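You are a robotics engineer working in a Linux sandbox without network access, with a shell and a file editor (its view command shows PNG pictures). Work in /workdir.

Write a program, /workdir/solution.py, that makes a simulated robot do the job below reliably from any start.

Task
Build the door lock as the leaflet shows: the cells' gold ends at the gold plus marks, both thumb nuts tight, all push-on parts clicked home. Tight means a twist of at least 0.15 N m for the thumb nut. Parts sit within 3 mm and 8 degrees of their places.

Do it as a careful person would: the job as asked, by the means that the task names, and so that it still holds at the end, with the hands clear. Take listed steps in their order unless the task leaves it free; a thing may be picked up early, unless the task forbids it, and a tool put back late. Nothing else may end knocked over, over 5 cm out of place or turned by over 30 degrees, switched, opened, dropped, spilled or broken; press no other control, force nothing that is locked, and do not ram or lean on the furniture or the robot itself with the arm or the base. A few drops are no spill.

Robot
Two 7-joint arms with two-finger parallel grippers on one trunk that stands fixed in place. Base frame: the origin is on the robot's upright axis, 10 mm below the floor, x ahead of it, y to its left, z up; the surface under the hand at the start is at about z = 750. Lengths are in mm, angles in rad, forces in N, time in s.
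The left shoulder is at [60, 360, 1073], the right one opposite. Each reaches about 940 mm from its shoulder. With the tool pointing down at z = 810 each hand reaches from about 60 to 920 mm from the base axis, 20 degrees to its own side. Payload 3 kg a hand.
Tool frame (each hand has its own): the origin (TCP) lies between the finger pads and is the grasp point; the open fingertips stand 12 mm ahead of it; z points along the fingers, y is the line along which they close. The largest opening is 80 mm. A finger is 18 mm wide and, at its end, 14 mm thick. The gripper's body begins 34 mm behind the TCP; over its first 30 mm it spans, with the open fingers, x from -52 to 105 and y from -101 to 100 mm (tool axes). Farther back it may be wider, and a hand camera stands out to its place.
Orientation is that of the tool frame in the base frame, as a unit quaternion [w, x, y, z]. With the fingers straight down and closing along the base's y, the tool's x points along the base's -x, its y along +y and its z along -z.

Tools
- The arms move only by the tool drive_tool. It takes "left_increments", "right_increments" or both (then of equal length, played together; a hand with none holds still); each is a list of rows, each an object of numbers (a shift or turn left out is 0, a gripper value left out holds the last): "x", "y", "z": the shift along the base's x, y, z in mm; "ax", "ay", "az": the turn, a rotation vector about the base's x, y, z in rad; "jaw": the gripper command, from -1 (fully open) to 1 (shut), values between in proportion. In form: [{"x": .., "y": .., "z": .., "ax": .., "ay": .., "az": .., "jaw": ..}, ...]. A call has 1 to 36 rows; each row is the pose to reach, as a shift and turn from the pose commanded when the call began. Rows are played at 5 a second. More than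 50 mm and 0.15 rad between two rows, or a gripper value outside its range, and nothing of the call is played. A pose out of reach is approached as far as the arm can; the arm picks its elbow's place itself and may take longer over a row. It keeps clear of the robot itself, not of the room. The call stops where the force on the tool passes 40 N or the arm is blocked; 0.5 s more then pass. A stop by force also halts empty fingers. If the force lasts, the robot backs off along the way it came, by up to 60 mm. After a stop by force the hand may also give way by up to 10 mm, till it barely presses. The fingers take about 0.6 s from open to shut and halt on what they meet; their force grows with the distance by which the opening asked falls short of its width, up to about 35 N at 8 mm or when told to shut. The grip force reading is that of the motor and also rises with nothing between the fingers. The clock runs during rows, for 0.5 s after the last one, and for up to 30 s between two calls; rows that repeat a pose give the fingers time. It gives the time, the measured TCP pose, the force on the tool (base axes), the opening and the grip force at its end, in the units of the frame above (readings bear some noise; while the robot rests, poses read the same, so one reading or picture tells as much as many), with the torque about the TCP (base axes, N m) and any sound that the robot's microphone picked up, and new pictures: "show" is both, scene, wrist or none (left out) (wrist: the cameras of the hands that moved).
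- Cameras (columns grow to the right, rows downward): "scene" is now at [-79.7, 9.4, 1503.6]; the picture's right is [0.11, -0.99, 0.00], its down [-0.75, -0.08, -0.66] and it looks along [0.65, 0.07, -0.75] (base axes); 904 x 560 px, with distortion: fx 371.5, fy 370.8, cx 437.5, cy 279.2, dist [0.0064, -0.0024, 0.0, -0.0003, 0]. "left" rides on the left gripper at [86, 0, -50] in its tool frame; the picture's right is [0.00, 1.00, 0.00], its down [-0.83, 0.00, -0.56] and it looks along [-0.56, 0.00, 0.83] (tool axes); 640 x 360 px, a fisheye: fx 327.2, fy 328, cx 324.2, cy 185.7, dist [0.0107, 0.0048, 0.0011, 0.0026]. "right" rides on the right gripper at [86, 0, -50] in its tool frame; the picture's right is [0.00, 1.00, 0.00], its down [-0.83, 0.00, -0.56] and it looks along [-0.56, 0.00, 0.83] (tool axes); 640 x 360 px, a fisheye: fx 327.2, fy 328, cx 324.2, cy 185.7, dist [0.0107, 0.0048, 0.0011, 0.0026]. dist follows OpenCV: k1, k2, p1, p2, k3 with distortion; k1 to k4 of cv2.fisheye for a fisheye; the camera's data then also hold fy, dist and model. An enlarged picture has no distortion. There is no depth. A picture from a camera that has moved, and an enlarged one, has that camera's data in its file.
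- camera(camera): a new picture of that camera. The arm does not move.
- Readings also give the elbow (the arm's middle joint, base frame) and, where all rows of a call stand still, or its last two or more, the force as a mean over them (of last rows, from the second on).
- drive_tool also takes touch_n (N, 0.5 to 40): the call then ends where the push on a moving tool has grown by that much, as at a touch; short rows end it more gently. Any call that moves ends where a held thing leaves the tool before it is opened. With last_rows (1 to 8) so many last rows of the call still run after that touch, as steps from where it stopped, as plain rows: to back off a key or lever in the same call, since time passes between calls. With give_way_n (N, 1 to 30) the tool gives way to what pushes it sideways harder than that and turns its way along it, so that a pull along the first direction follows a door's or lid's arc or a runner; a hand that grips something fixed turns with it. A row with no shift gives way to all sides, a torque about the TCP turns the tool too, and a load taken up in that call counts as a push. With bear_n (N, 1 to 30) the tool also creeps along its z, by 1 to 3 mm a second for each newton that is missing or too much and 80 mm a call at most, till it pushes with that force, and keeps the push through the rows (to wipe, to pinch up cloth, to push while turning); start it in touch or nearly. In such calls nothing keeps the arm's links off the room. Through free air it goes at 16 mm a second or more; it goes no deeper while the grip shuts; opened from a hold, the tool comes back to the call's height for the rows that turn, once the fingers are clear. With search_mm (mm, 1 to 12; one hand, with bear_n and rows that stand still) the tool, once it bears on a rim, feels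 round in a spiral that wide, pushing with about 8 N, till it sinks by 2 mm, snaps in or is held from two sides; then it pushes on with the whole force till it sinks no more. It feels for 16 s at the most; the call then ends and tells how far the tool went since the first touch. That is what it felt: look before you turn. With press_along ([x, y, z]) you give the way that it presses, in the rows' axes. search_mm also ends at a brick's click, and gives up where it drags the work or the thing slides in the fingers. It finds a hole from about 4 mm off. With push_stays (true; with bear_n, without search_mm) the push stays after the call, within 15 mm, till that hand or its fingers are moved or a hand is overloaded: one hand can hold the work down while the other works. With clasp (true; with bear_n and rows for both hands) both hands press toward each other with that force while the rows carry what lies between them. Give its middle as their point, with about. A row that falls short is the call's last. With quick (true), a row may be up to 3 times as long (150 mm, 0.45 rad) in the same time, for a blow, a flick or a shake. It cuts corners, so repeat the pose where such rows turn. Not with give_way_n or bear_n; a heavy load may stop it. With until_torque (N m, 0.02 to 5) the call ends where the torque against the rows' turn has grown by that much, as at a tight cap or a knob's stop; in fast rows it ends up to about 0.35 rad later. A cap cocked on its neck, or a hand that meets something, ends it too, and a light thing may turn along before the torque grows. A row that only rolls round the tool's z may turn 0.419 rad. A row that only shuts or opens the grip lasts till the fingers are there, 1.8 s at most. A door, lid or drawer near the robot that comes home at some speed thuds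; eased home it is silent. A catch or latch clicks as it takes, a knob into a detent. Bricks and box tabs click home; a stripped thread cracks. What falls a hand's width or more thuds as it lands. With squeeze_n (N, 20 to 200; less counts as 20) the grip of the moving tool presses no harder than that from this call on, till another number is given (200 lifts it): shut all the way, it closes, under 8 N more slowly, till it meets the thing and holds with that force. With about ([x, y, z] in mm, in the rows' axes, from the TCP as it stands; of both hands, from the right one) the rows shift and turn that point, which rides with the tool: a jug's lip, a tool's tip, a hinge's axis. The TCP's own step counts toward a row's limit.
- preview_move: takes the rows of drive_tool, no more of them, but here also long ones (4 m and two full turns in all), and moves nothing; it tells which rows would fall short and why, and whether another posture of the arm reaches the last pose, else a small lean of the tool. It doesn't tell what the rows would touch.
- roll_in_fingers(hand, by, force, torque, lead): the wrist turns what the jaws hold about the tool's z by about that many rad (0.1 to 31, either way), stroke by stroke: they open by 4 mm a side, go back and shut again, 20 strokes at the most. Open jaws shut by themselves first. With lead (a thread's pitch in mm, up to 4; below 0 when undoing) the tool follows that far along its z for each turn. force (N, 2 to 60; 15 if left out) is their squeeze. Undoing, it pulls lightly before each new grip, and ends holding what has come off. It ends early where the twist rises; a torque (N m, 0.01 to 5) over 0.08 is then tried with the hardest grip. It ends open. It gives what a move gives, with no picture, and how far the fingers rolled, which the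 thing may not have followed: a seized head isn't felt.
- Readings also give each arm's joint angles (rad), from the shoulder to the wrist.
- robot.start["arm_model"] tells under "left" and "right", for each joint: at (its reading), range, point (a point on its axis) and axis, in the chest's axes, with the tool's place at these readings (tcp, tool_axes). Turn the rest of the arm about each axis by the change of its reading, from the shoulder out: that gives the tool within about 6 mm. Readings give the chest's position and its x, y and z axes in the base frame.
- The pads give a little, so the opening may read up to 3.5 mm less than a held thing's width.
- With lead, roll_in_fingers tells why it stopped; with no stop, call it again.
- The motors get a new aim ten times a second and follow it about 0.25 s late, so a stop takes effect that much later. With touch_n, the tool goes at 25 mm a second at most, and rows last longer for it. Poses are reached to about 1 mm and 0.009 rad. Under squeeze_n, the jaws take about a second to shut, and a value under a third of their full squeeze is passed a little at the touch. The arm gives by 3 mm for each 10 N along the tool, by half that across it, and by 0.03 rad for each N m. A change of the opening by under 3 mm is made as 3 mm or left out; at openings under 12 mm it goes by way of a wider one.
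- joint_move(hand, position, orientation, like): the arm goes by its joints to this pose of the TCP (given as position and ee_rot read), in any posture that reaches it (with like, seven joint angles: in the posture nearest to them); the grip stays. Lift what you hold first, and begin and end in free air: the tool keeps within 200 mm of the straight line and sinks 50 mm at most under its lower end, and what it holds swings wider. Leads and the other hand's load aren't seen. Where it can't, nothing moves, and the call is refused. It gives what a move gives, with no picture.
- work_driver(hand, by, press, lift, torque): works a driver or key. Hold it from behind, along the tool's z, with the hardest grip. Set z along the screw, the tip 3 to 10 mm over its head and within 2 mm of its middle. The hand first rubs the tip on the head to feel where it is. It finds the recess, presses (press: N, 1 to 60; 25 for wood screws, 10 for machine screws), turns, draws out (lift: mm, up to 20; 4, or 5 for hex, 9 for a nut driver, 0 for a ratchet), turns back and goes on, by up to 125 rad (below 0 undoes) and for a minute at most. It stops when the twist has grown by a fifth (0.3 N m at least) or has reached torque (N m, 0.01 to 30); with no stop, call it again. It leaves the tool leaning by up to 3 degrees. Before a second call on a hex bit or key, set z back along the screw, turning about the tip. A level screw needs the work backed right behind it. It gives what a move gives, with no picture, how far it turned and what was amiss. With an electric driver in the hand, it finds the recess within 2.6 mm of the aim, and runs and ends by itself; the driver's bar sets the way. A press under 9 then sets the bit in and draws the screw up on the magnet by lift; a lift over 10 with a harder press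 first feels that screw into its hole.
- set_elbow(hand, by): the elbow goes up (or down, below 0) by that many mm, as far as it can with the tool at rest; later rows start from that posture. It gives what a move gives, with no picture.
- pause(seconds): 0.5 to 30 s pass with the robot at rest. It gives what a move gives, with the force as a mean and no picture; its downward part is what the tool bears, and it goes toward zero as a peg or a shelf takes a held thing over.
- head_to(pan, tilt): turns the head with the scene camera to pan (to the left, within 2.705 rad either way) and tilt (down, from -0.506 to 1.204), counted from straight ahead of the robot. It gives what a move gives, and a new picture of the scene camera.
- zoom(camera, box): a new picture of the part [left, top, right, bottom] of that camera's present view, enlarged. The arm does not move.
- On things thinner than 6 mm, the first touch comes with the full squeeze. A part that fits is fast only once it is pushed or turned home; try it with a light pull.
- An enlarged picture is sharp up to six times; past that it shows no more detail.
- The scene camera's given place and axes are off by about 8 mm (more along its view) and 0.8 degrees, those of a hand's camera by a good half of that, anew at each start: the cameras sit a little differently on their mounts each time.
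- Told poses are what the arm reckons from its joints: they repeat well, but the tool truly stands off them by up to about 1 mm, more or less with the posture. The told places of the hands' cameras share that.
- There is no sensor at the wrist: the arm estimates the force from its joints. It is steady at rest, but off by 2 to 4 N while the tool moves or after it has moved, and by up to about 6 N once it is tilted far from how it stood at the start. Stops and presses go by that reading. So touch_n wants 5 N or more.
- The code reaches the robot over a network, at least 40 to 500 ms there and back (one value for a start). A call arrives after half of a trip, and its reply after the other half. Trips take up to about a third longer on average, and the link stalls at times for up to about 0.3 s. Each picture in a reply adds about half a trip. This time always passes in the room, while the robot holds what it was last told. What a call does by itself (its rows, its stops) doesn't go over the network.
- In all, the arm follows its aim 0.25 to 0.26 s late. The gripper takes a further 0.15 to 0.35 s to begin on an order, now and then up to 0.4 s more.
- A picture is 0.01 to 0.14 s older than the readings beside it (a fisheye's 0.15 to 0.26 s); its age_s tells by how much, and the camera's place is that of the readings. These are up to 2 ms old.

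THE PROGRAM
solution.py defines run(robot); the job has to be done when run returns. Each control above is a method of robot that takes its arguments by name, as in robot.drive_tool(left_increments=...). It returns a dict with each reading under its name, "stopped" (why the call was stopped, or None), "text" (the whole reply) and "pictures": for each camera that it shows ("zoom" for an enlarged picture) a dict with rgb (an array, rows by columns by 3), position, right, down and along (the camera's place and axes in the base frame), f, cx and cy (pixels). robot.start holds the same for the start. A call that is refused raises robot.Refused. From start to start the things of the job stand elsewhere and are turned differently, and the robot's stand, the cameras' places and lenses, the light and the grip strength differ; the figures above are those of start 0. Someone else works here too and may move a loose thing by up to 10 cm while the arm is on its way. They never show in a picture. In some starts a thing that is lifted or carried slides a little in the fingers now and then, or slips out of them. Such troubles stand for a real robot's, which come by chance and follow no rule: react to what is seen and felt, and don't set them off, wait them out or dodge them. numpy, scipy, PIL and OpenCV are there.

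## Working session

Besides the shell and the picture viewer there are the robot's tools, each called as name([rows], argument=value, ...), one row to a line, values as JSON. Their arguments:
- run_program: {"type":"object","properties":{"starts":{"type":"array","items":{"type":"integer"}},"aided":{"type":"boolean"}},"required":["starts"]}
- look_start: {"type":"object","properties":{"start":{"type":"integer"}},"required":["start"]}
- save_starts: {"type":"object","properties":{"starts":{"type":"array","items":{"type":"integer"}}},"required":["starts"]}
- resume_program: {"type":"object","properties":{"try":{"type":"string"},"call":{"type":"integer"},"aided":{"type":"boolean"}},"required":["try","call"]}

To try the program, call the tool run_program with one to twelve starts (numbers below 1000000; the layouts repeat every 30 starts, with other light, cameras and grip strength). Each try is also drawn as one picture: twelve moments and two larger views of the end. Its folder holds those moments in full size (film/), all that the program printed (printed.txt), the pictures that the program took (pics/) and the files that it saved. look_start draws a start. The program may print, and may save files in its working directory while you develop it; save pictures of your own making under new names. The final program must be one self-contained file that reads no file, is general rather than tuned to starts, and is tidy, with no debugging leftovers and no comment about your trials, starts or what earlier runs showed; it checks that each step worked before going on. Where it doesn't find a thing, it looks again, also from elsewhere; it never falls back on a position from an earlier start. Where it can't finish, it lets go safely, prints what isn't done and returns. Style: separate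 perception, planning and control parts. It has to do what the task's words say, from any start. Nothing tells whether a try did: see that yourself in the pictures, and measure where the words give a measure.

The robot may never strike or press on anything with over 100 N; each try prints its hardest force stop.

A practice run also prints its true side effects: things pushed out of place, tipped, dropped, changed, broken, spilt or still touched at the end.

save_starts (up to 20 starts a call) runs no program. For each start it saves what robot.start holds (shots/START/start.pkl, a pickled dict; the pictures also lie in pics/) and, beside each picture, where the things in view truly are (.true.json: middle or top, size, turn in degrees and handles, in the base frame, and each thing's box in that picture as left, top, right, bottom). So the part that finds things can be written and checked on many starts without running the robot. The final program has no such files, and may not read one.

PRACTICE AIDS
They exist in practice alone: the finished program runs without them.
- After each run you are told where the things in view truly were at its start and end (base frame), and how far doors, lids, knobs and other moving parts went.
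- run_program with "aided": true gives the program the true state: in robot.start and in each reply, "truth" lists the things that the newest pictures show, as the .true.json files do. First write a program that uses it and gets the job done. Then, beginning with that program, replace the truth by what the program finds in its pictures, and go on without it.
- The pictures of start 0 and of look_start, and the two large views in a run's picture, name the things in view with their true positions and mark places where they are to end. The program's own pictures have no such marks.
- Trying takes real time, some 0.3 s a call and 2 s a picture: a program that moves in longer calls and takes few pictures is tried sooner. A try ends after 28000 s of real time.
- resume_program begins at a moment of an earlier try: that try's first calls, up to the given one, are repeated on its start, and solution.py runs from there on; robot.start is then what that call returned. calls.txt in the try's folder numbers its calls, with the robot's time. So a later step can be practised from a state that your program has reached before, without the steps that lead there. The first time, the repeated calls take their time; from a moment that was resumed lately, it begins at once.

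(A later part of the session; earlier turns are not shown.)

```bash
cd /workdir && cat runs/027_start0/trace.txt | cut -c1-170
```

```text
#11 7s   survey 0 of 0 lock 1.49 []
#24 35s   ready 19 750.1 0.938 [True, False, True, False] []
#24 35s == 0 circuit board real 52
#24 35s   move circuit board left [527. 430. 750.] -> seat lean 0.0 cost 3.7
#28 52s      spot circuit board [-1.3  0.4  0.2] 2 sup 0.72 col 1.0
#31 56s      take circuit board [ 1.  -0.2 -2. ] [ 0 -1  3] sup 0.81
#34 58s      see_load circuit board [ 0.3 -0.1 -0.1] [-2 -9 -9] sup 0.97
#34 58s      took True width -2.2
#37 63s      see_load circuit board [-0.2 -0.1  0.1] [2 5 8] sup 0.93
#38 63s      find_lock lock [-0.9 -0.2 -0.5] [-1  2  0] sup 0.75
#38 63s      find_lock lock [ 0.  -0.8 -0.5] [-1  2  0] sup 0.75
#40 69s        lower 11.4 False [ 0.4 -0.1  0.1] [ 0.3 -0.1  4.6]
#40 69s      sunk circuit board True [ 0.4 -0.1  0.1]
#43 72s      find_lock lock [ 0.  -0.2 -0.1] [0 2 0] sup 0.72
#43 72s      find_lock lock [ 0.  -0.2 -0.1] [0 2 0] sup 0.72
#44 72s      inspect circuit board [0.2 0.4 0.3] [  6 -20  -2] sup 0.86
#44 72s == 1 deadbolt real 87
#44 72s   move deadbolt left [709. 409. 750.] -> seat lean 0.0 cost 3.1
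#46 78s      spot deadbolt [-0.6  0.8 -0.9] 2 sup 0.99 col 1.0
#49 82s      take deadbolt [-0.1 -0.   0.1] [ 0 -1  0] sup 0.98
#51 83s      see_load deadbolt [ 0.2  0.  -0.1] [-1 -2  2] sup 0.97
#51 83s      took True width 0.7
#54 89s      see_load deadbolt [0.  0.2 0.1] [1 0 5] sup 0.98
#55 89s      find_lock lock [0.2 0.1 0.2] [0 2 0] sup 0.75
#55 89s      find_lock lock [0.2 0.1 0.2] [0 2 0] sup 0.75
#57 96s        lower 16.5 True [0.2 0.4 0.5] [ 0.1 -0.5 -0.3]
#57 96s      sunk deadbolt True [0.2 0.4 0.5]
#60 98s      find_lock lock [0.1 0.2 0.4] [ 4  3 -3] sup 0.72
#60 98s      find_lock lock [0.1 0.2 0.4] [ 4  3 -3] sup 0.72
#61 98s      inspect deadbolt [ 0.5  0.2 -0.5] [-2 -7 10] sup 0.97
#61 98s == 2 yellow gear real 115
#61 98s   move yellow gear left [790. 270. 750.] -> seat lean 0.0 cost 1.9
#63 102s      spot yellow gear [-0.2 -0.6 -0.5] -390 sup 0.9 col 1.0
#63 102s      took False width 28.1
#63 102s   move yellow gear left [790. 269. 750.] -> seat lean 0.0 cost 1.9
#65 104s      spot yellow gear [-0.1  0.3  0. ] -2 sup 0.89 col 1.0
#68 108s      take yellow gear [ 0.2 -0.6 -1. ] [0 0 1] sup 0.88
#71 110s      see_load yellow gear [ 0.2  0.2 -0.1] [-2  5  9] sup 0.9
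#71 110s      took True width -1.4
#74 115s      see_load yellow gear [-0.1  0.2 -0. ] [-3  5 -2] sup 0.9
#75 115s      find_lock lock [-0.4 -0.6 -0.2] [-2  4  1] sup 0.74
#75 115s      find_lock lock [ 0.6 -0.3 -0.3] [-2  4  1] sup 0.74
#77 122s        lower 16.3 True [-0.6 -0.  -0. ] [-0.5 -0.9 -0.1]
#77 122s      sunk yellow gear True [-0.6 -0.  -0. ]
#80 124s      find_lock lock [-0.1  0.1 -0.2] [-2  2  1] sup 0.72
#80 124s      find_lock lock [-0.1  0.1 -0.2] [-2  2  1] sup 0.72
#81 124s      inspect yellow gear [-0.4  0.1  0.5] [-4 -4 -3] sup 0.9
#81 124s == 3 white gear real 147
#81 124s   move white gear left [686. 267. 750.] -> seat lean 0.0 cost 1.9
#83 128s      spot white gear [-0.6 -0.4 -0.3] -3 sup 0.9 col 1.0
#86 132s      take white gear [ 0.3 -0.6 -1.2] [0 0 1] sup 0.87
#89 135s      see_load white gear [ 0.6  0.3 -0.3] [-2  6  0] sup 0.9
#89 135s      took True width -1.4
#92 139s      see_load white gear [ 0.  -0.2 -0.1] [ 1 -1  1] sup 0.91
#93 139s      find_lock lock [0.3 0.4 0.5] [ 3  0 -3] sup 0.67
#93 139s      find_lock lock [-0.3  0.2  0.5] [ 2  0 -3] sup 0.67
#95 146s        lower 16.8 True [ 0.1  0.3 -0.5] [ 0.2 -0.5  0.5]
#95 146s      sunk white gear True [ 0.1  0.3 -0.5]
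#98 148s      find_lock lock [ 0.3  0.  -0.1] [1 3 1] sup 0.7
#98 148s      find_lock lock [ 0.3  0.  -0.1] [1 3 1] sup 0.7
#99 148s      inspect white gear [-0.1  0.3  0.2] [-3 -3 -1] sup 0.87
#99 148s == 4 black gear real 175
#99 148s   move black gear left [807. 177. 750.] -> seat lean 0.0 cost 1.6
#101 152s      spot black gear [ 0.  -1.1 -1.8] 1 sup 0.84 col 1.0
#104 156s      take black gear [-0.   0.2  0.3] [ 1 -1  0] sup 0.8
#106 157s      see_load black gear [ 0.3 -0.  -0.2] [ 0  0 -1] sup 0.73
#106 157s      took True width -0.8
#109 162s      see_load black gear [-0.2 -0.   0. ] [-1 -5 -2] sup 0.77
#110 162s      find_lock lock [-0.6 -0.4 -0. ] [-1  3  0] sup 0.7
#110 162s      find_lock lock [-0.6 -0.4 -0. ] [-1  3  0] sup 0.7
#112 169s        lower 16.4 True [ 0.3  0.2 -0.1] [-0.6 -0.1  0.8]
#112 169s      sunk black gear True [ 0.3  0.2 -0.1]
#115 172s      find_lock lock [0.5 0.  0.2] [ 0  4 -1] sup 0.68
#115 172s      find_lock lock [0.5 0.  0.2] [ 0  4 -1] sup 0.68
#116 172s      inspect black gear [ 0.1 -0.2 -0.1] [ 0 -2  5] sup 0.81
#116 172s == 5 sensor real 203
#118 175s      spot lying sensor [ 0.2 -1.  -0.3] 63 sup 0.92 col 1.0
#118 175s   move lying sensor left [747. 345. 750.] -> [593. 383. 758.] lean 0.44 cost 4.9
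#120 180s      spot lying sensor [ 0.   0.  -0.6] 8 sup 0.92 col 1.0
#123 184s      take lying sensor [-0.3 -0.  -0.2] [ 0  0 -4] sup 0.85
#125 185s      see_load lying sensor [0.1 0.1 0. ] [-1  1 -5] sup 0.68
#125 185s      took True width -1.7
#128 190s      see_load lying sensor [ 0.5  0.2 -0. ] [-1 20 -2] sup 0.95
#130 194s        lower 7.6 True [-0.3 -0.4 -5.9] [0.5 1.5 1.2]
#132 197s   move sensor left [598. 380. 750.] -> seat lean 0.0 cost 2.4
#134 200s      spot sensor [ 2.5 -1.7 -0.4] -2 sup 0.84 col 1.0
#137 204s      take sensor [ 0.5 -0.5 -1.2] [0 0 0] sup 0.95
#140 207s      see_load sensor [-0.4  0.1 -0. ] [0 0 0] sup 0.93
#140 207s      took True width -1.4
#143 211s      see_load sensor [-0.4  0.1  0. ] [-1  4  0] sup 0.89
#144 211s      find_lock lock [-0.1  0.5  0.1] [ 4 -2  4] sup 0.66
#144 211s      find_lock lock [ 0.4 -0.3  0.1] [ 4 -1  4] sup 0.66
#146 217s        lower 9.0 True [ 0.5 -0.8  0.2] [ 0.3 -0.4  1.5]
#146 217s      sunk sensor True [ 0.5 -0.8  0.2]
#149 220s      find_lock lock [-0.1  0.1 -0.1] [ 5  1 -1] sup 0.67
#149 220s      find_lock lock [-0.1  0.1 -0.1] [ 5  1 -1] sup 0.67
#152 227s        lower 11.0 True [0.2 0.6 1.5] [-0.5 -1.   0.8]
#155 228s    ! drive_tool heard: snap
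#155 229s        press 32.0 None [-0.2  0.6 -0.2] [-4.5  0.4 19.3]
#159 233s      find_lock lock [-0.  -0.2  0. ] [5 0 0] sup 0.66
#159 233s      find_lock lock [-0.  -0.2  0. ] [5 0 0] sup 0.66
#160 233s      inspect sensor [ 0.   0.1 -0.2] [0 5 0] sup 0.94
#160 233s == 6 motor real 268
#160 233s   move motor left [518. 283. 750.] -> seat lean 0.0 cost 2.7
#162 236s      spot motor [ 0.9 -0.8 -0.2] 12 sup 0.72 col 1.0
#165 240s      take motor [ 0.9 -0.  -1.6] [0 0 0] sup 0.79
#168 243s      see_load motor [ 0.5  0.2 -0. ] [-1 -2 -1] sup 0.95
#168 243s      took True width -0.7
#171 247s      see_load motor [ 0.   0.2 -0.1] [-1 24  2] sup 0.94
#172 247s      find_lock lock [ 0.2 -0.  -0.2] [ 4 -1 -1] sup 0.64
#172 247s      find_lock lock [ 0.2 -0.  -0.2] [ 4 -1 -1] sup 0.64
#174 252s        lower 10.8 True [ 0.2 -0.8  0.8] [ 0.4 -1.3  2.9]
#177 254s    ! drive_tool heard: snap
#177 255s        press 32.0 None [ 0.5 -0.6 -0.7] [-3.3  0.  18.5]
#178 256s      sunk motor True [ 0.5 -0.6 -0.7]
#181 259s      find_lock lock [-4.  -0.8 -0.3] [ 2  0 -4] sup 0.67
#181 259s      find_lock lock [ 0.6 -0.6 -0.2] [ 0  0 -4] sup 0.66
#182 259s      inspect motor [-0.1  0.2  0.6] [ 4 11  2] sup 0.88
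#182 259s == 7 gear cover real 310
#182 259s   move gear cover left [788.   1. 750.] -> seat lean 0.0 cost 3.8
#185 264s      spot gear cover [ 0.7  0.5 -0.8] 2 sup 0.85 col 0.94
#188 268s      take gear cover [ 0.1 -0.  -0.2] [ 0 -1  0] sup 0.85
#190 269s      see_load gear cover [-0.1  1.4  0.1] [-2 -1  0] sup 0.85
#190 269s      took True width -0.7
#193 274s      see_load gear cover [-0.4  0.3 -0.1] [-3  2 -1] sup 0.82
#194 274s      find_lock lock [-0.   0.1  0.6] [ 1  0 -1] sup 0.91
#194 274s      find_lock lock [-0.5 -0.1  0.5] [ 1  0 -1] sup 0.9
#196 281s        lower 20.3 True [ 0.7  0.  -0.2] [-0.6 -0.9  0.9]
#196 281s      sunk gear cover True [ 0.7  0.  -0.2]
#199 284s      find_lock lock [ 0.4  0.2 -0.4] [ 1  1 -3] sup 0.73
#199 284s      find_lock lock [ 0.9 -0.6 -0.4] [ 1  1 -3] sup 0.73
#200 284s      inspect gear cover [-0.2  0.2 -0.1] [1 1 4] sup 0.82
#200 284s == 8 thumb nut real 339
#200 284s   move thumb nut left [524. -30. 750.] -> seat lean 0.0 cost 1.8
#202 287s      spot thumb nut [-0.8 -0.3 -0.7] -4 sup 0.98 col 1.0
#205 291s      take thumb nut [-0.1  0.3  0.4] [0 0 0] sup 0.94
#207 293s      see_load thumb nut [ 0.  -0.1  0.1] [-1  2  0] sup 0.98
#207 293s      took True width -1.2
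#210 297s      see_load thumb nut [-0.   0.3  0.1] [1 4 0] sup 1.0
#211 297s      find_lock lock [-0.5 -0.5 -0. ] [0 0 4] sup 0.74
#211 297s      find_lock lock [-0.5 -0.5 -0. ] [0 0 4] sup 0.74
#213 302s        lower 13.1 True [-0.4  0.4  5.1] [-0.4 -0.6  0.6]
#213 302s      sunk thumb nut True [-0.4  0.4  5.1]
#216 304s      find_lock lock [-0.   0.  -0.3] [-2 -2  0] sup 0.66
#216 304s      find_lock lock [-0.   0.  -0.3] [-2 -2  0] sup 0.66
#220 311s      find_lock lock [0.  1.6 0.3] [ 1 -1 -5] sup 0.69
#220 311s      find_lock lock [0.  0.5 0.3] [ 1 -1 -5] sup 0.68
#221 311s      tighten thumb nut [-0.4 -0.1 -1.4] [ 1 -2  0] sup 0.97
#225 318s    nut 0 4.12 0.97 [-1.3  0.3  0.3 -4.9] [0.04 0.03 0.11 0.11] [ 0.2 -1.3 -0.3]
#228 323s      find_lock lock [0.5 0.5 0. ] [ 1  0 -4] sup 0.7
#228 323s      find_lock lock [-0.   0.2 -0.1] [ 1  0 -5] sup 0.68
#229 323s      tighten thumb nut [-0.4  0.1 -0.4] [ 1 -2  0] sup 0.98
#233 330s    nut 1 3.72 0.98 [-0.   0.4  0.  -3.8] [ 0.01 -0.02 -0.07 -0.05] [-1.5 -0.9 -0.2]
#236 334s      find_lock lock [ 0.2  0.2 -0.1] [ 0  0 -2] sup 0.64
#236 334s      find_lock lock [ 0.2  0.2 -0.1] [ 0  0 -2] sup 0.64
#237 334s      tighten thumb nut [-0.3  0.  -0.5] [ 1 -1  0] sup 0.98
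#241 342s    nut 2 3.19 0.98 [-0.   0.1 -0.1 -1.8] [-0.12 -0.09 -0.06 -0.01] [ 0.4 -4.1  0.7]
#244 346s      find_lock lock [-0.1  0.8 -0.3] [ 1  0 -1] sup 0.67
#244 346s      find_lock lock [-0.1  0.8 -0.3] [ 1  0 -1] sup 0.67
#245 346s      tighten thumb nut [-0.3 -0.1 -0.8] [ 2 -2  0] sup 0.98
#249 354s    nut 3 2.41 0.98 [-0.7  0.1 -0.3 -1.2] [-0.13 -0.14 -0.17 -0.17] [-2.4  2.1 -0.1]
#252 358s      find_lock lock [0.1 1.1 0. ] [ 1  0 -7] sup 0.7
#252 358s      find_lock lock [0.1 0.1 0. ] [ 1  0 -7] sup 0.69
#253 358s      tighten thumb nut [-0.3 -0.1 -0.4] [ 2 -2  0] sup 0.97
#257 366s    nut 4 1.99 0.97 [-0.7 -0.   0.  -6.9] [-0.08 -0.12  0.02  0.01] [-1.8 -0.5  0.3]
#260 370s      find_lock lock [0.4 0.5 0.4] [ 1  0 -1] sup 0.63
#260 370s      find_lock lock [0.1 0.4 0.2] [ 1  0 -6] sup 0.7
#261 370s      tighten thumb nut [-0.3 -0.1 -0.6] [ 2 -2  0] sup 0.98
#268 379s    nut 5 1.37 0.98 [-0.6  0.6  0.2 -5.9] [-0.01 -0.01  0.05 -0.04 -0.1  -0.11 -0.09] [ 0.1 -1.8  0. ]
#271 384s      find_lock lock [0.  0.4 0.1] [ 1  0 -1] sup 0.7
#271 384s      find_lock lock [0.  0.4 0.1] [ 1  0 -1] sup 0.7
#272 384s      tighten thumb nut [-0.4  0.  -0.6] [ 1 -2  0] sup 0.96
#279 393s    nut 6 0.8 0.96 [-0.3  0.1  0.1 -1.2] [-0.11 -0.05 -0.27 -0.21 -0.05 -0.02 -0.07] [-3.3 -0.4  1.2]
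#282 397s      find_lock lock [-0.   0.9 -0.1] [ 2  0 -4] sup 0.71
#282 397s      find_lock lock [-0.   0.9 -0.1] [ 2  0 -4] sup 0.71
#283 397s      tighten thumb nut [-0.4 -0.  -0.6] [ 1 -2  0] sup 0.99
#290 407s    nut 7 0.24 0.99 [-0.7  0.  -0.1 -4.2] [-0.15 -0.03 -0.1  -0.02 -0.07 -0.05 -0.03] [-4.   0.1 -0.7]
#293 411s      find_lock lock [-0.1  0.1  0.5] [ 1 -2  0] sup 0.63
#293 411s      find_lock lock [-0.8 -0.7  0.4] [ 0 -2 -1] sup 0.64
#294 411s      tighten thumb nut [-0.5  0.1 -0.3] [ 0 -2  0] sup 0.99
#301 420s    nut 8 -0.02 0.99 [-0.1 -0.1  0.4 -0.6] [-0.07 -0.1  -0.13  0.22 -0.09  0.07 -0.02] [-2.2 -3.9  0.2]
#304 424s      find_lock lock [-0.7  0.1 -0.4] [0 0 2] sup 0.64
#304 424s      find_lock lock [-0.1 -0.2 -0.3] [1 0 3] sup 0.64
#305 424s      tighten thumb nut [-0.4  0.  -0.5] [ 1 -1  0] sup 0.99
#312 434s    nut 9 -0.54 0.99 [-0.5 -0.4 -0.4  2.4] [ 0.05 -0.06  0.04  0.02 -0.18  0.1   0.08] [-0.3 -1.8  0.2]
#315 438s      find_lock lock [-0.4  0.2  0.1] [2 1 2] sup 0.61
#315 438s      find_lock lock [-0.4  0.2  0.1] [2 1 2] sup 0.61
#316 438s      tighten thumb nut [-0.2 -0.   0. ] [ 1 -1  0] sup 0.98
#323 448s    nut 10 -0.5 0.98 [-0.5 -0.1  0.1  2.3] [-0.09 -0.12  0.25  0.08 -0.2   0.07  0.05] [-1.4 -3.5 -0.4]
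#326 452s      find_lock lock [-0.1  0.1  0. ] [2 1 0] sup 0.61
#326 452s      find_lock lock [-0.1  0.1  0. ] [2 1 0] sup 0.61
#327 452s      tighten thumb nut [-0.2 -0.  -0.1] [ 1 -1  0] sup 0.96
#334 461s    nut 11 -0.58 0.96 [-0.1 -0.   0.   0.1] [-0.08 -0.1   0.17  0.06 -0.21 -0.02  0.02] [-2.3 -3.9  0. ]
#337 465s      find_lock lock [-0.1  0.1  0. ] [ 2  1 -1] sup 0.61
#337 465s      find_lock lock [-0.1  0.1  0. ] [ 2  1 -1] sup 0.61
#338 465s      tighten thumb nut [-0.2 -0.  -0. ] [ 1 -1  0] sup 0.97
#345 475s    nut 12 -0.59 0.97 [-0.  -0.1  0.  -0.8] [-0.08  0.01  0.06  0.02 -0.07 -0.13 -0.13] [-0.4 -4.2 -0.1]
#348 479s      find_lock lock [-0.2 -0.1 -0. ] [2 1 0] sup 0.62
#348 479s      find_lock lock [-0.2 -0.1 -0. ] [2 1 0] sup 0.62
#349 479s      tighten thumb nut [-0.2 -0.   0.1] [ 1 -1  0] sup 0.99
#356 488s    nut 13 -0.53 0.99 [ 0.  -0.2 -0.   0.3] [ 0.03  0.09 -0.08  0.04 -0.18  0.1   0.08] [ 0.7 -3.   0.8]
#359 492s      find_lock lock [-0.1  0.3  0.4] [3 1 0] sup 0.58
#359 492s      find_lock lock [-0.2  0.1  0.1] [ 2  0 -6] sup 0.69
#360 492s      tighten thumb nut [-0.3 -0.  -0.2] [ 1 -2  0] sup 0.95
#367 502s    nut 14 -0.72 0.95 [-0.4  0.2  0.1 -6. ] [-0.08 -0.04  0.24 -0.05  0.08 -0.08 -0.09] [ 0.4 -4.   0. ]
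#369 504s      find_lock lock [-0.7 -1.3  0.4] [ 2 -1  0] sup 0.63
#369 504s      find_lock lock [ 0.6 -0.2  0.4] [ 2 -1  1] sup 0.64
#370 504s      inspect thumb nut [-0.3 -0.3 -0.1] [0 1 0] sup 0.9
#370 504s == 9 thumb nut real 696
#370 504s   move thumb nut left [ 405. -231.  750.] -> seat lean 0.0 cost 1.8
#372 509s      spot thumb nut [-1.1 -0.3 -0.3] -12 sup 0.99 col 1.0
#375 512s      take thumb nut [-0.5 -0.3 -0.6] [ 0  0 -1] sup 0.81
#377 514s      see_load thumb nut [ 0.  0. -0.] [ 0 -2  0] sup 0.92
#377 514s      took True width -0.9
#380 520s      see_load thumb nut [ 0.   0.1 -0. ] [0 0 0] sup 0.97
#381 520s      find_lock lock [ 0.7  0.4 -0.1] [ 0  0 -1] sup 0.76
#381 520s      find_lock lock [ 0.   0.2 -0.1] [ 0  0 -1] sup 0.75
#383 524s        lower 13.9 True [-0.1 -0.2  4.2] [ 0.1 -0.6 -0.6]
#383 524s      sunk thumb nut True [-0.1 -0.2  4.2]
#386 527s      find_lock lock [ 0.3  0.2 -0.1] [3 3 1] sup 0.75
#386 527s      find_lock lock [ 0.7 -0.7 -0.1] [3 3 1] sup 0.75
#390 533s      find_lock lock [-0.9  0.5 -0.3] [1 2 6] sup 0.7
#390 533s      find_lock lock [ 0.2 -0.1 -0.3] [1 2 6] sup 0.7
#391 533s      tighten thumb nut [-0.  -0.1 -0.8] [1 0 0] sup 0.99
#395 541s    nut 0 4.68 0.99 [-0.8 -0.7 -0.3  6.1] [ 0.02 -0.06 -0.07  0.01] [ 0.2 -3.9  2.8]
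#398 545s      find_lock lock [ 0.  -0.1 -0. ] [2 2 0] sup 0.7
#398 545s      find_lock lock [ 0.  -0.1 -0. ] [2 2 0] sup 0.7
#399 545s      tighten thumb nut [-0.1 -0.  -0.5] [1 0 0] sup 0.98
#403 553s    nut 1 4.17 0.98 [ 0.1 -0.  -0.   0.1] [-0.17 -0.22  0.08  0.11] [-1.  -0.8  0.4]
#406 557s      find_lock lock [-0.1  0.2  0. ] [2 1 1] sup 0.71
#406 557s      find_lock lock [-0.1  0.2  0. ] [2 1 1] sup 0.71
#407 557s      tighten thumb nut [-0.  -0.1 -0.5] [1 0 0] sup 0.98
#411 565s    nut 2 3.63 0.98 [-0.3  0.   0.   0.7] [-0.06 -0.02 -0.08 -0.01] [-4.3 -0.5  2.7]
#414 569s      find_lock lock [-0.4  0.1 -0.1] [ 2  2 -2] sup 0.7
#414 569s      find_lock lock [ 0.2 -0.2 -0.1] [ 2  2 -2] sup 0.7
#415 569s      tighten thumb nut [-0.1 -0.1 -0.5] [1 0 0] sup 0.96
#419 577s    nut 3 3.14 0.96 [-0.2 -0.3 -0.1 -1.8] [-0.11 -0.18 -0.12 -0.06] [-3.6 -1.2  0.5]
#422 581s      find_lock lock [-0.1  0.1  0. ] [2 1 0] sup 0.71
#422 581s      find_lock lock [-0.1  0.1  0. ] [2 1 0] sup 0.71
#423 581s      tighten thumb nut [-0.  -0.1 -0.5] [1 0 0] sup 0.95
#427 589s    nut 4 2.59 0.95 [-0.1 -0.1  0.   0.3] [ 0.   -0.05 -0.06 -0.05] [-1.9 -2.5 -0.1]
#430 593s      find_lock lock [-0.5  0.4  0.2] [ 2  2 -1] sup 0.69
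#430 593s      find_lock lock [-0.3 -0.5  0.1] [ 2  2 -1] sup 0.69
#431 593s      tighten thumb nut [-0.1 -0.1 -0.6] [1 0 0] sup 0.95
#435 601s    nut 5 2.04 0.95 [-0.6 -0.3  0.2 -0.8] [-0.05 -0.06 -0.1  -0.14] [-4.5 -1.4  3.2]
#438 605s      find_lock lock [-0.5  0.2 -0.4] [ 1  2 -1] sup 0.7
#438 605s      find_lock lock [-0.  -0.1 -0.4] [ 2  2 -1] sup 0.7
#439 605s      tighten thumb nut [-0.1 -0.1 -0.6] [0 0 0] sup 0.96
#446 616s    nut 6 1.49 0.96 [-0.4 -0.4 -0.4 -1.2] [-0.14 -0.15 -0.09 -0.1   0.03  0.02 -0.03] [-3.5 -1.8  0.3]
#449 620s      find_lock lock [-0.7  0.3  0.1] [ 1  2 -1] sup 0.69
#449 620s      find_lock lock [ 0.3 -0.3  0.1] [ 1  2 -1] sup 0.7
#450 620s      tighten thumb nut [-0.1 -0.  -0.5] [1 0 0] sup 0.93
#457 629s    nut 7 0.97 0.93 [-0.6 -0.5  0.1 -1.2] [ 0.08  0.09 -0.04  0.    0.05 -0.07 -0.01] [-0.3 -3.3  1.5]
#460 633s      find_lock lock [-0.3  0.1 -0.1] [2 2 0] sup 0.7
#460 633s      find_lock lock [ 0.2 -0.1 -0.1] [2 2 0] sup 0.7
#461 633s      tighten thumb nut [-0.  -0.1 -0.5] [1 0 0] sup 0.94
#468 643s    nut 8 0.47 0.94 [-0.2 -0.2 -0.1 -0.2] [-0.06 -0.11 -0.05 -0.08 -0.12  0.09 -0.01] [-0.1 -3.1 -0.7]
#471 647s      find_lock lock [-0.3  0.3  0. ] [ 1  2 -2] sup 0.69
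#471 647s      find_lock lock [ 0.2 -0.   0. ] [ 1  2 -2] sup 0.69
#472 647s      tighten thumb nut [-0.1 -0.  -0.5] [1 0 0] sup 0.93
#479 657s    nut 9 -0.07 0.93 [-0.4 -0.2  0.  -1.5] [ 0.11  0.19  0.35  0.07 -0.09  0.08 -0.11] [ 0.2 -2.1  0.8]
#482 661s      find_lock lock [-0.3  0.2  0.1] [2 2 1] sup 0.71
#482 661s      find_lock lock [ 0.2 -0.1  0.1] [2 2 1] sup 0.71
#483 661s      tighten thumb nut [-0. -0. -0.] [1 0 0] sup 0.94
#490 671s    nut 10 -0.07 0.94 [-0.3 -0.2  0.1  0.5] [-0.01 -0.05  0.09  0.2  -0.1   0.07  0.13] [ 0.8 -5.2 -0.3]
#493 675s      find_lock lock [-0.1  0.1  0.1] [ 1  2 -1] sup 0.7
#493 675s      find_lock lock [ 0.4 -0.2  0.1] [ 1  2 -1] sup 0.7
#494 675s      tighten thumb nut [-0.1  0.  -0.1] [1 0 0] sup 0.94
#501 684s    nut 11 -0.12 0.94 [-0.1 -0.   0.1 -1.2] [ 0.02  0.03  0.09  0.07 -0.07 -0.18 -0.1 ] [-0.1 -3.2  0.1]
#504 688s      find_lock lock [-0.1  0.   0.2] [1 2 0] sup 0.7
#504 688s      find_lock lock [ 0.4 -0.3  0.2] [1 2 0] sup 0.7
#505 688s      tighten thumb nut [-0.  -0.1 -0. ] [1 0 0] sup 0.95
#512 698s    nut 12 -0.14 0.95 [-0.1 -0.1  0.2 -0.2] [-0.16 -0.16  0.17  0.09  0.06 -0.12  0.08] [-2.1 -2.7  0.5]
#515 702s      find_lock lock [-0.2  0.3 -0.2] [ 2  2 -1] sup 0.69
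#515 702s      find_lock lock [ 0.4 -0.  -0.2] [ 1  2 -1] sup 0.69
#516 702s      tighten thumb nut [-0.  -0.   0.1] [1 0 0] sup 0.95
#523 712s    nut 13 -0.05 0.95 [-0.3 -0.  -0.2 -0.9] [0.   0.06 0.21 0.11 0.08 0.13 0.06] [-1.1 -3.4 -0.6]
#526 716s      find_lock lock [-0.  -0.2 -0. ] [ 1  2 -1] sup 0.7
#526 716s      find_lock lock [-0.  -0.2 -0. ] [ 1  2 -1] sup 0.7
#527 716s      tighten thumb nut [-0.1 -0.  -0.1] [1 0 0] sup 0.93
#534 726s    nut 14 -0.12 0.93 [ 0.2 -0.1 -0.  -1.4] [ 0.08  0.04  0.3   0.18  0.09 -0.04 -0.03] [-1.1 -3.8 -0.7]
#536 728s      find_lock lock [-0.4 -0.5  1.1] [-2 -1 -4] sup 0.7
#536 728s      find_lock lock [ 0.6 -0.1  1.1] [-2 -1 -4] sup 0.7
#537 728s      inspect thumb nut [-0.1 -0.3 -0.5] [-2  2  0] sup 0.88
#537 728s == 10 button real 1071
#537 728s   move button right [701. -96. 750.] -> seat lean 0.0 cost 3.2
#541 740s      spot button [ 0.6 -1.8  0.1] 10 sup 0.99 col 1.0
#544 744s      take button [-0.2 -0.2  0.3] [0 0 0] sup 0.91
#546 746s      see_load button [0.1 0.3 0.1] [0 2 1] sup 0.89
#546 746s      took True width -1.5
#549 750s      see_load button [-1.  -0.4 -0.1] [ 2  4 -2] sup 0.95
#550 750s      find_lock lock [ 1.2  0.6 -0.8] [-1 -1  2] sup 0.72
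#550 750s      find_lock lock [-0.1  0.7 -0.8] [-1 -1  2] sup 0.71
#552 756s        lower 9.1 True [ 0.4 -0.1  3. ] [0.5 0.2 2.6]
#557 759s    ! drive_tool heard: snap
#557 760s        press 32.0 None [ 0.1  0.4 -0.2] [-3.5 -2.9 22.3]
#558 761s      sunk button True [ 0.1  0.3 -0.2]
#561 764s      find_lock lock [0.5 0.2 0.5] [ 4 -1 -2] sup 0.72
#561 764s      find_lock lock [ 0.4 -0.5  0.5] [ 4 -1 -2] sup 0.72
#562 764s      inspect button [-0.3 -0.2  0.4] [5 7 1] sup 0.98
#562 764s == 11 knob real 1120
#562 764s   move knob right [ 540. -396.  750.] -> seat lean 0.0 cost 1.4
#564 769s      spot knob [ 1.  -2.2 -0.8] -6 sup 0.96 col 1.0
#567 773s      take knob [-0.3 -0.1  0.4] [0 1 0] sup 0.86
#569 775s      see_load knob [ 0.5 -0.2  0.2] [1 8 0] sup 1.0
#569 775s      took True width -1.0
#573 783s      see_load knob [-0.5  0.  -0.2] [-1  0  0] sup 1.0
#574 783s      find_lock lock [ 0.3 -0.4 -0.8] [ 1 -1  2] sup 0.7
#574 783s      find_lock lock [ 0.9 -0.  -0.7] [ 1 -1  2] sup 0.7
#576 790s        lower 15.5 True [0.2 0.7 2.4] [0.4 1.3 1.3]
#581 793s    ! drive_tool heard: snap
#581 794s        press 32.0 None [0.2 0.4 0.3] [-4.9 -2.3 24.3]
#582 795s      sunk knob True [0.  0.1 0.5]
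#585 798s      find_lock lock [-0.7 -0.2  0.8] [ 4 -4  2] sup 0.72
#585 798s      find_lock lock [-0.7 -0.2  0.8] [ 4 -4  2] sup 0.72
#586 798s      inspect knob [ 0.1 -0.  -0.1] [ 0 16  0] sup 0.94
#586 798s == 12 relay real 1170
#586 798s   move relay right [ 582. -133.  750.] -> seat lean 0.0 cost 2.2
#588 802s      spot relay [ 0.8 -1.3  0.1] -4 sup 1.0 col 1.0
#591 806s      take relay [ 0.   1.  -1.7] [ 0  0 -8] sup 0.86
#594 808s      see_load relay [ 0.   0.1 -0. ] [ 0 -7  3] sup 0.99
#594 808s      took True width -0.3
#597 813s      see_load relay [-0.3 -0.3  0.2] [ 2  1 -4] sup 0.98
#598 813s      find_lock lock [-0.5 -0.1 -0.2] [ 3  3 -1] sup 0.77
#598 813s      find_lock lock [ 0.2  0.2 -0.2] [ 3  3 -1] sup 0.77
#600 819s        lower 10.0 True [0.4 0.3 0.2] [1.1 2.6 1.8]
#603 820s    ! drive_tool heard: snap
#603 821s        press 32.0 None [ 0.8  0.  -1. ] [-1.8 -1.1 15.5]
#604 822s      sunk relay True [ 0.5 -0.2 -1. ]
#607 826s      find_lock lock [ 0.3 -0.5 -0.2] [ 2  3 -2] sup 0.77
#607 826s      find_lock lock [ 0.   0.2 -0.2] [ 2  3 -2] sup 0.77
#608 826s      inspect relay [-0.1 -1.5  1.6] [31  1  0] sup 0.99
#608 826s == 13 buzzer real 1211
#608 826s   move buzzer right [ 758. -361.  750.] -> seat lean 0.0 cost 4.4
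#610 830s      spot buzzer [ 2.  -2.3 -0.6] -12 sup 0.96 col 1.0
#613 834s      take buzzer [ 0.3  0.6 -0.9] [ 0  0 -1] sup 0.96
#616 837s      see_load buzzer [ 0.3 -0.3 -0.1] [ 0 -2  1] sup 0.95
#616 837s      took True width -1.6
#619 843s      see_load buzzer [-0.6  0.  -0.1] [ 0 -3  0] sup 0.9
#620 843s      find_lock lock [-0.5  0.6  0.3] [ 1 -1 -1] sup 0.73
#620 843s      find_lock lock [ 0.3 -0.1  0.3] [ 1 -1 -1] sup 0.73
#622 849s        lower 9.4 True [-0.2  0.3  0.1] [2.  3.4 0.8]
#627 852s    ! drive_tool heard: snap
#627 853s        press 32.0 None [-0.1  0.6 -1.6] [-2.8  0.  23.5]
#628 854s      sunk buzzer True [-0.1  0.7 -1.6]
#631 857s      find_lock lock [-3.4 -1.5 -0.3] [  0   1 -26] sup 0.73
#631 857s      find_lock lock [-0.1  0.5 -0.3] [ 0  1 14] sup 0.73
#632 857s      inspect buzzer [-0.2 -0.8  0.5] [-17  10   0] sup 0.9
#632 857s == 14 cell real 1263
#632 857s   move cell right [ 680. -182.  750.] -> seat lean 0.0 cost 4.0
#635 862s      spot cell [-2.9  2.   0.7] 0 sup 0.99 col 0.92
#638 866s      take cell [-0.1 -1.4  1.8] [0 0 1] sup 1.0
#641 870s      see_load cell [ 0.   0.5 -0. ] [ 2  0 -1] sup 1.0
#641 870s      took True width -0.8
#644 874s      see_load cell [ 0.3  0.1 -0.2] [ 0 -8  0] sup 0.98
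#645 874s      find_lock lock [-0.2  0.   0.1] [ 2  0 -1] sup 0.71
#645 874s      find_lock lock [-0.2  0.   0.1] [ 2  0 -1] sup 0.71
#647 880s        lower 15.9 True [0.5 0.6 6.3] [ 1.2  1.7 -0.3]
#651 884s        press 14.0 None [-0.   0.4  5.4] [-1.9 -1.2 12.8]
#653 886s        lower 8.4 True [-0.1  0.4  5.4] [1.5 1.3 1.1]
#653 886s      sunk cell True [-0.1  0.4  5.4]
#656 889s      find_lock lock [0.  0.3 0.2] [ 2 -1  0] sup 0.68
#656 889s      find_lock lock [ 0.3 -0.5  0.2] [ 2 -1  0] sup 0.68
#659 896s        lower 17.0 True [-0.3  0.   6.1] [0.1 1.5 1.4]
#668 904s        press 32.0 None [-0.1  0.3 -0.1] [-3.3 -1.8 33. ]
#672 907s      find_lock lock [-0.2 -0.2 -0.4] [1 0 1] sup 0.7
#672 907s      find_lock lock [ 0.2  0.8 -0.4] [1 0 1] sup 0.71
#673 907s      inspect cell [-0.3  2.7  2.4] [-12  -3  -4] sup 0.82
#673 907s Setback in fitting the cell: the cell sits askew
#684 916s   survey 4 of 4 lock 1.42 []
#684 916s == 14 cell real 1383
#686 941s      find_lock lock [-1.  -0.4  0.5] [ 2 -2  1] sup 0.73
#686 941s      find_lock lock [-0.2 -0.2  0.5] [ 2 -2  1] sup 0.73
#689 950s        lower 17.0 True [ 0.5  0.  -0.3] [ 0.4  0.5 -0.1]
#694 954s        press 32.0 None [ 0.7 -0.1 -0.5] [-4.9  2.5 32.3]
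#698 958s      find_lock lock [ 0.2  0.2 -0. ] [ 2 -2 -1] sup 0.75
#698 958s      find_lock lock [ 0.2  0.2 -0. ] [ 2 -2 -1] sup 0.75
#699 958s      inspect cell [-0.   0.1 -0.3] [-1 -4 20] sup 0.99
#699 958s == 15 cell real 1424
#699 958s   move cell right [ 677. -278.  750.] -> seat lean 0.0 cost 3.3
#702 968s      spot cell [-2.8 -3.8  0.6] -22 sup 0.91 col 1.0
#705 972s      take cell [-0.1  1.8  1.5] [0 0 5] sup 0.79
#708 976s      see_load cell [-0.5 -1.2  0.2] [2 1 3] sup 0.96
#708 976s      took True width -0.5
#712 984s      see_load cell [ 0.3  0.2 -0.1] [-1 -6  3] sup 0.99
#713 984s      find_lock lock [ 0.2  0.2 -0.5] [1 0 0] sup 0.7
#713 984s      find_lock lock [-0.1  1.1 -0.5] [1 0 0] sup 0.71
#715 991s        lower 15.0 True [-0.3  0.4  4.6] [ 0.2 -0.8  3.1]
#715 991s      sunk cell True [-0.3  0.4  4.6]
#718 994s      find_lock lock [-0.1 -0.1 -0.2] [2 1 0] sup 0.68
#718 994s      find_lock lock [-0.4  0.6 -0.1] [2 1 0] sup 0.68
#721 1001s        lower 17.0 True [ 0.6 -0.6  6.3] [ 0.3 -0.7  1.4]
#729 1008s        press 32.0 None [1.  0.2 0.1] [-2.3 -2.8 33.2]
#733 1011s      find_lock lock [ 0.5 -0.1  0.3] [2 0 0] sup 0.69
#733 1011s      find_lock lock [-0.1 -0.3  0.3] [2 0 0] sup 0.7
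#734 1011s      inspect cell [-0.1  1.7 -0.6] [ -8 -11   5] sup 0.87
#734 1011s == 16 cell real 1495
#734 1011s   move cell right [ 678. -246.  750.] -> seat lean 0.0 cost 2.7
#736 1016s      spot cell [-2.8  2.1  1.2] -23 sup 0.96 col 0.92
#739 1020s      take cell [ 0.  -1.1  1.4] [ 0  0 -2] sup 0.92
#742 1024s      see_load cell [ 1.   0.4 -0.1] [-1  0  1] sup 1.0
#742 1024s      took True width -0.5
#745 1028s      see_load cell [ 0.  -0.2  0. ] [ 3  0 -1] sup 0.99
#746 1028s      find_lock lock [-0.3  0.  -0.2] [ 2  0 -1] sup 0.7
#746 1028s      find_lock lock [ 0.3  0.3 -0.2] [ 2  0 -1] sup 0.69
#748 1035s        lower 15.2 True [-0.2 -0.   5. ] [-0.5  0.8  1.9]
#748 1035s      sunk cell True [-0.2 -0.   5. ]
#751 1038s      find_lock lock [-0.1  0.1 -0.2] [2 2 0] sup 0.67
#751 1038s      find_lock lock [-0.1  0.1 -0.2] [2 2 0] sup 0.67
#754 1046s        lower 17.0 True [0.3 0.5 5.5] [1.5 0.  0.9]
#762 1052s        press 32.0 None [0.3 0.5 0.1] [-0.9 -3.5 32.6]
#766 1056s      find_lock lock [-0.1  0.3  0. ] [2 0 1] sup 0.67
#766 1056s      find_lock lock [-0.1  0.3  0. ] [2 0 1] sup 0.67
#767 1056s      inspect cell [-0.  -0.2  0.3] [  1 -10  -5] sup 0.93
#767 1056s == 17 cell real 1561
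#767 1056s   move cell right [ 679. -214.  750.] -> seat lean 0.0 cost 4.6
#770 1064s      spot cell [-3.  -1.8  1.7] -34 sup 0.9 col 1.0
#773 1068s      take cell [-0.1  0.9  1.2] [ 0  0 -1] sup 0.99
#776 1071s      see_load cell [ 0.1 -0.7  0.1] [ 0 -1 -5] sup 0.99
#776 1071s      took True width -0.8
#780 1080s      see_load cell [ 0.1 -0.4 -0.2] [-1 13 -3] sup 0.95
#781 1080s      find_lock lock [ 0.2 -0.2  0. ] [ 2 -1  0] sup 0.65
#781 1080s      find_lock lock [ 0.2 -0.2  0. ] [ 2 -1  0] sup 0.65
#783 1086s        lower 15.3 True [-0.1  0.4  5.9] [0.  0.  2.1]
#787 1089s        press 14.0 None [0.6 0.4 4.3] [-0.3  0.4 15.7]
#789 1092s        lower 7.3 True [0.4 0.2 4.3] [-1.   0.6  3.3]
#789 1092s      sunk cell True [0.4 0.2 4.3]
#792 1094s      find_lock lock [-0.1  0.2  0.1] [2 1 0] sup 0.66
#792 1094s      find_lock lock [-0.1  0.2  0.1] [2 1 0] sup 0.66
#795 1102s        lower 17.0 True [ 0.  -0.5  4.7] [-0.8  0.4  1.5]
#802 1108s        press 32.0 None [1.3 0.3 0.3] [-4.4 -3.2 32.6]
#806 1111s      find_lock lock [-0.1 -0.3  0.1] [-1 -1  1] sup 0.63
#806 1111s      find_lock lock [-0.1 -0.3  0.1] [-1 -1  1] sup 0.63
#807 1111s      inspect cell [-1.3  1.6 -0.6] [ -8 -17  10] sup 0.97
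#807 1111s == 18 battery cover real 1648
#807 1111s   move battery cover right [ 807. -150.  750.] -> seat lean 0.0 cost 2.7
#809 1118s      spot battery cover [ 2.2 -2.3 -1.1] 5 sup 0.97 col 1.0
#812 1122s      take battery cover [-0.  -0.1  0.1] [-1 -1 -1] sup 0.93
#814 1123s      see_load battery cover [ 0.1 -0.2  0.3] [1 3 1] sup 0.93
#814 1123s      took True width -1.0
#817 1129s      see_load battery cover [-0.2 -0.2 -0.1] [ 1 -3  0] sup 0.87
#818 1129s      find_lock lock [ 0.2  0.2 -0.2] [0 0 3] sup 0.64
#818 1129s      find_lock lock [-0.1  0.7 -0.2] [  0   0 -14] sup 0.64
#820 1135s        lower 11.3 True [0.6 0.3 1.3] [0.7 1.  0.9]
#824 1138s    ! drive_tool heard: snap
#824 1138s        press 32.0 None [ 0.5 -0.2  0.1] [-0.3 -1.2 20.4]
#825 1139s      sunk battery cover True [ 0.4 -0.2  0.1]
#828 1142s      find_lock lock [-0.  -0.  -0.1] [ 0 -1 -7] sup 0.89
#828 1142s      find_lock lock [-0.6 -0.2 -0.1] [ 0 -1 -7] sup 0.89
#829 1142s      inspect battery cover [-0.  -0.2  0.2] [ 0 -4  3] sup 0.98
#830 1149s The door lock is built.
#830 1149s end real 1696
```

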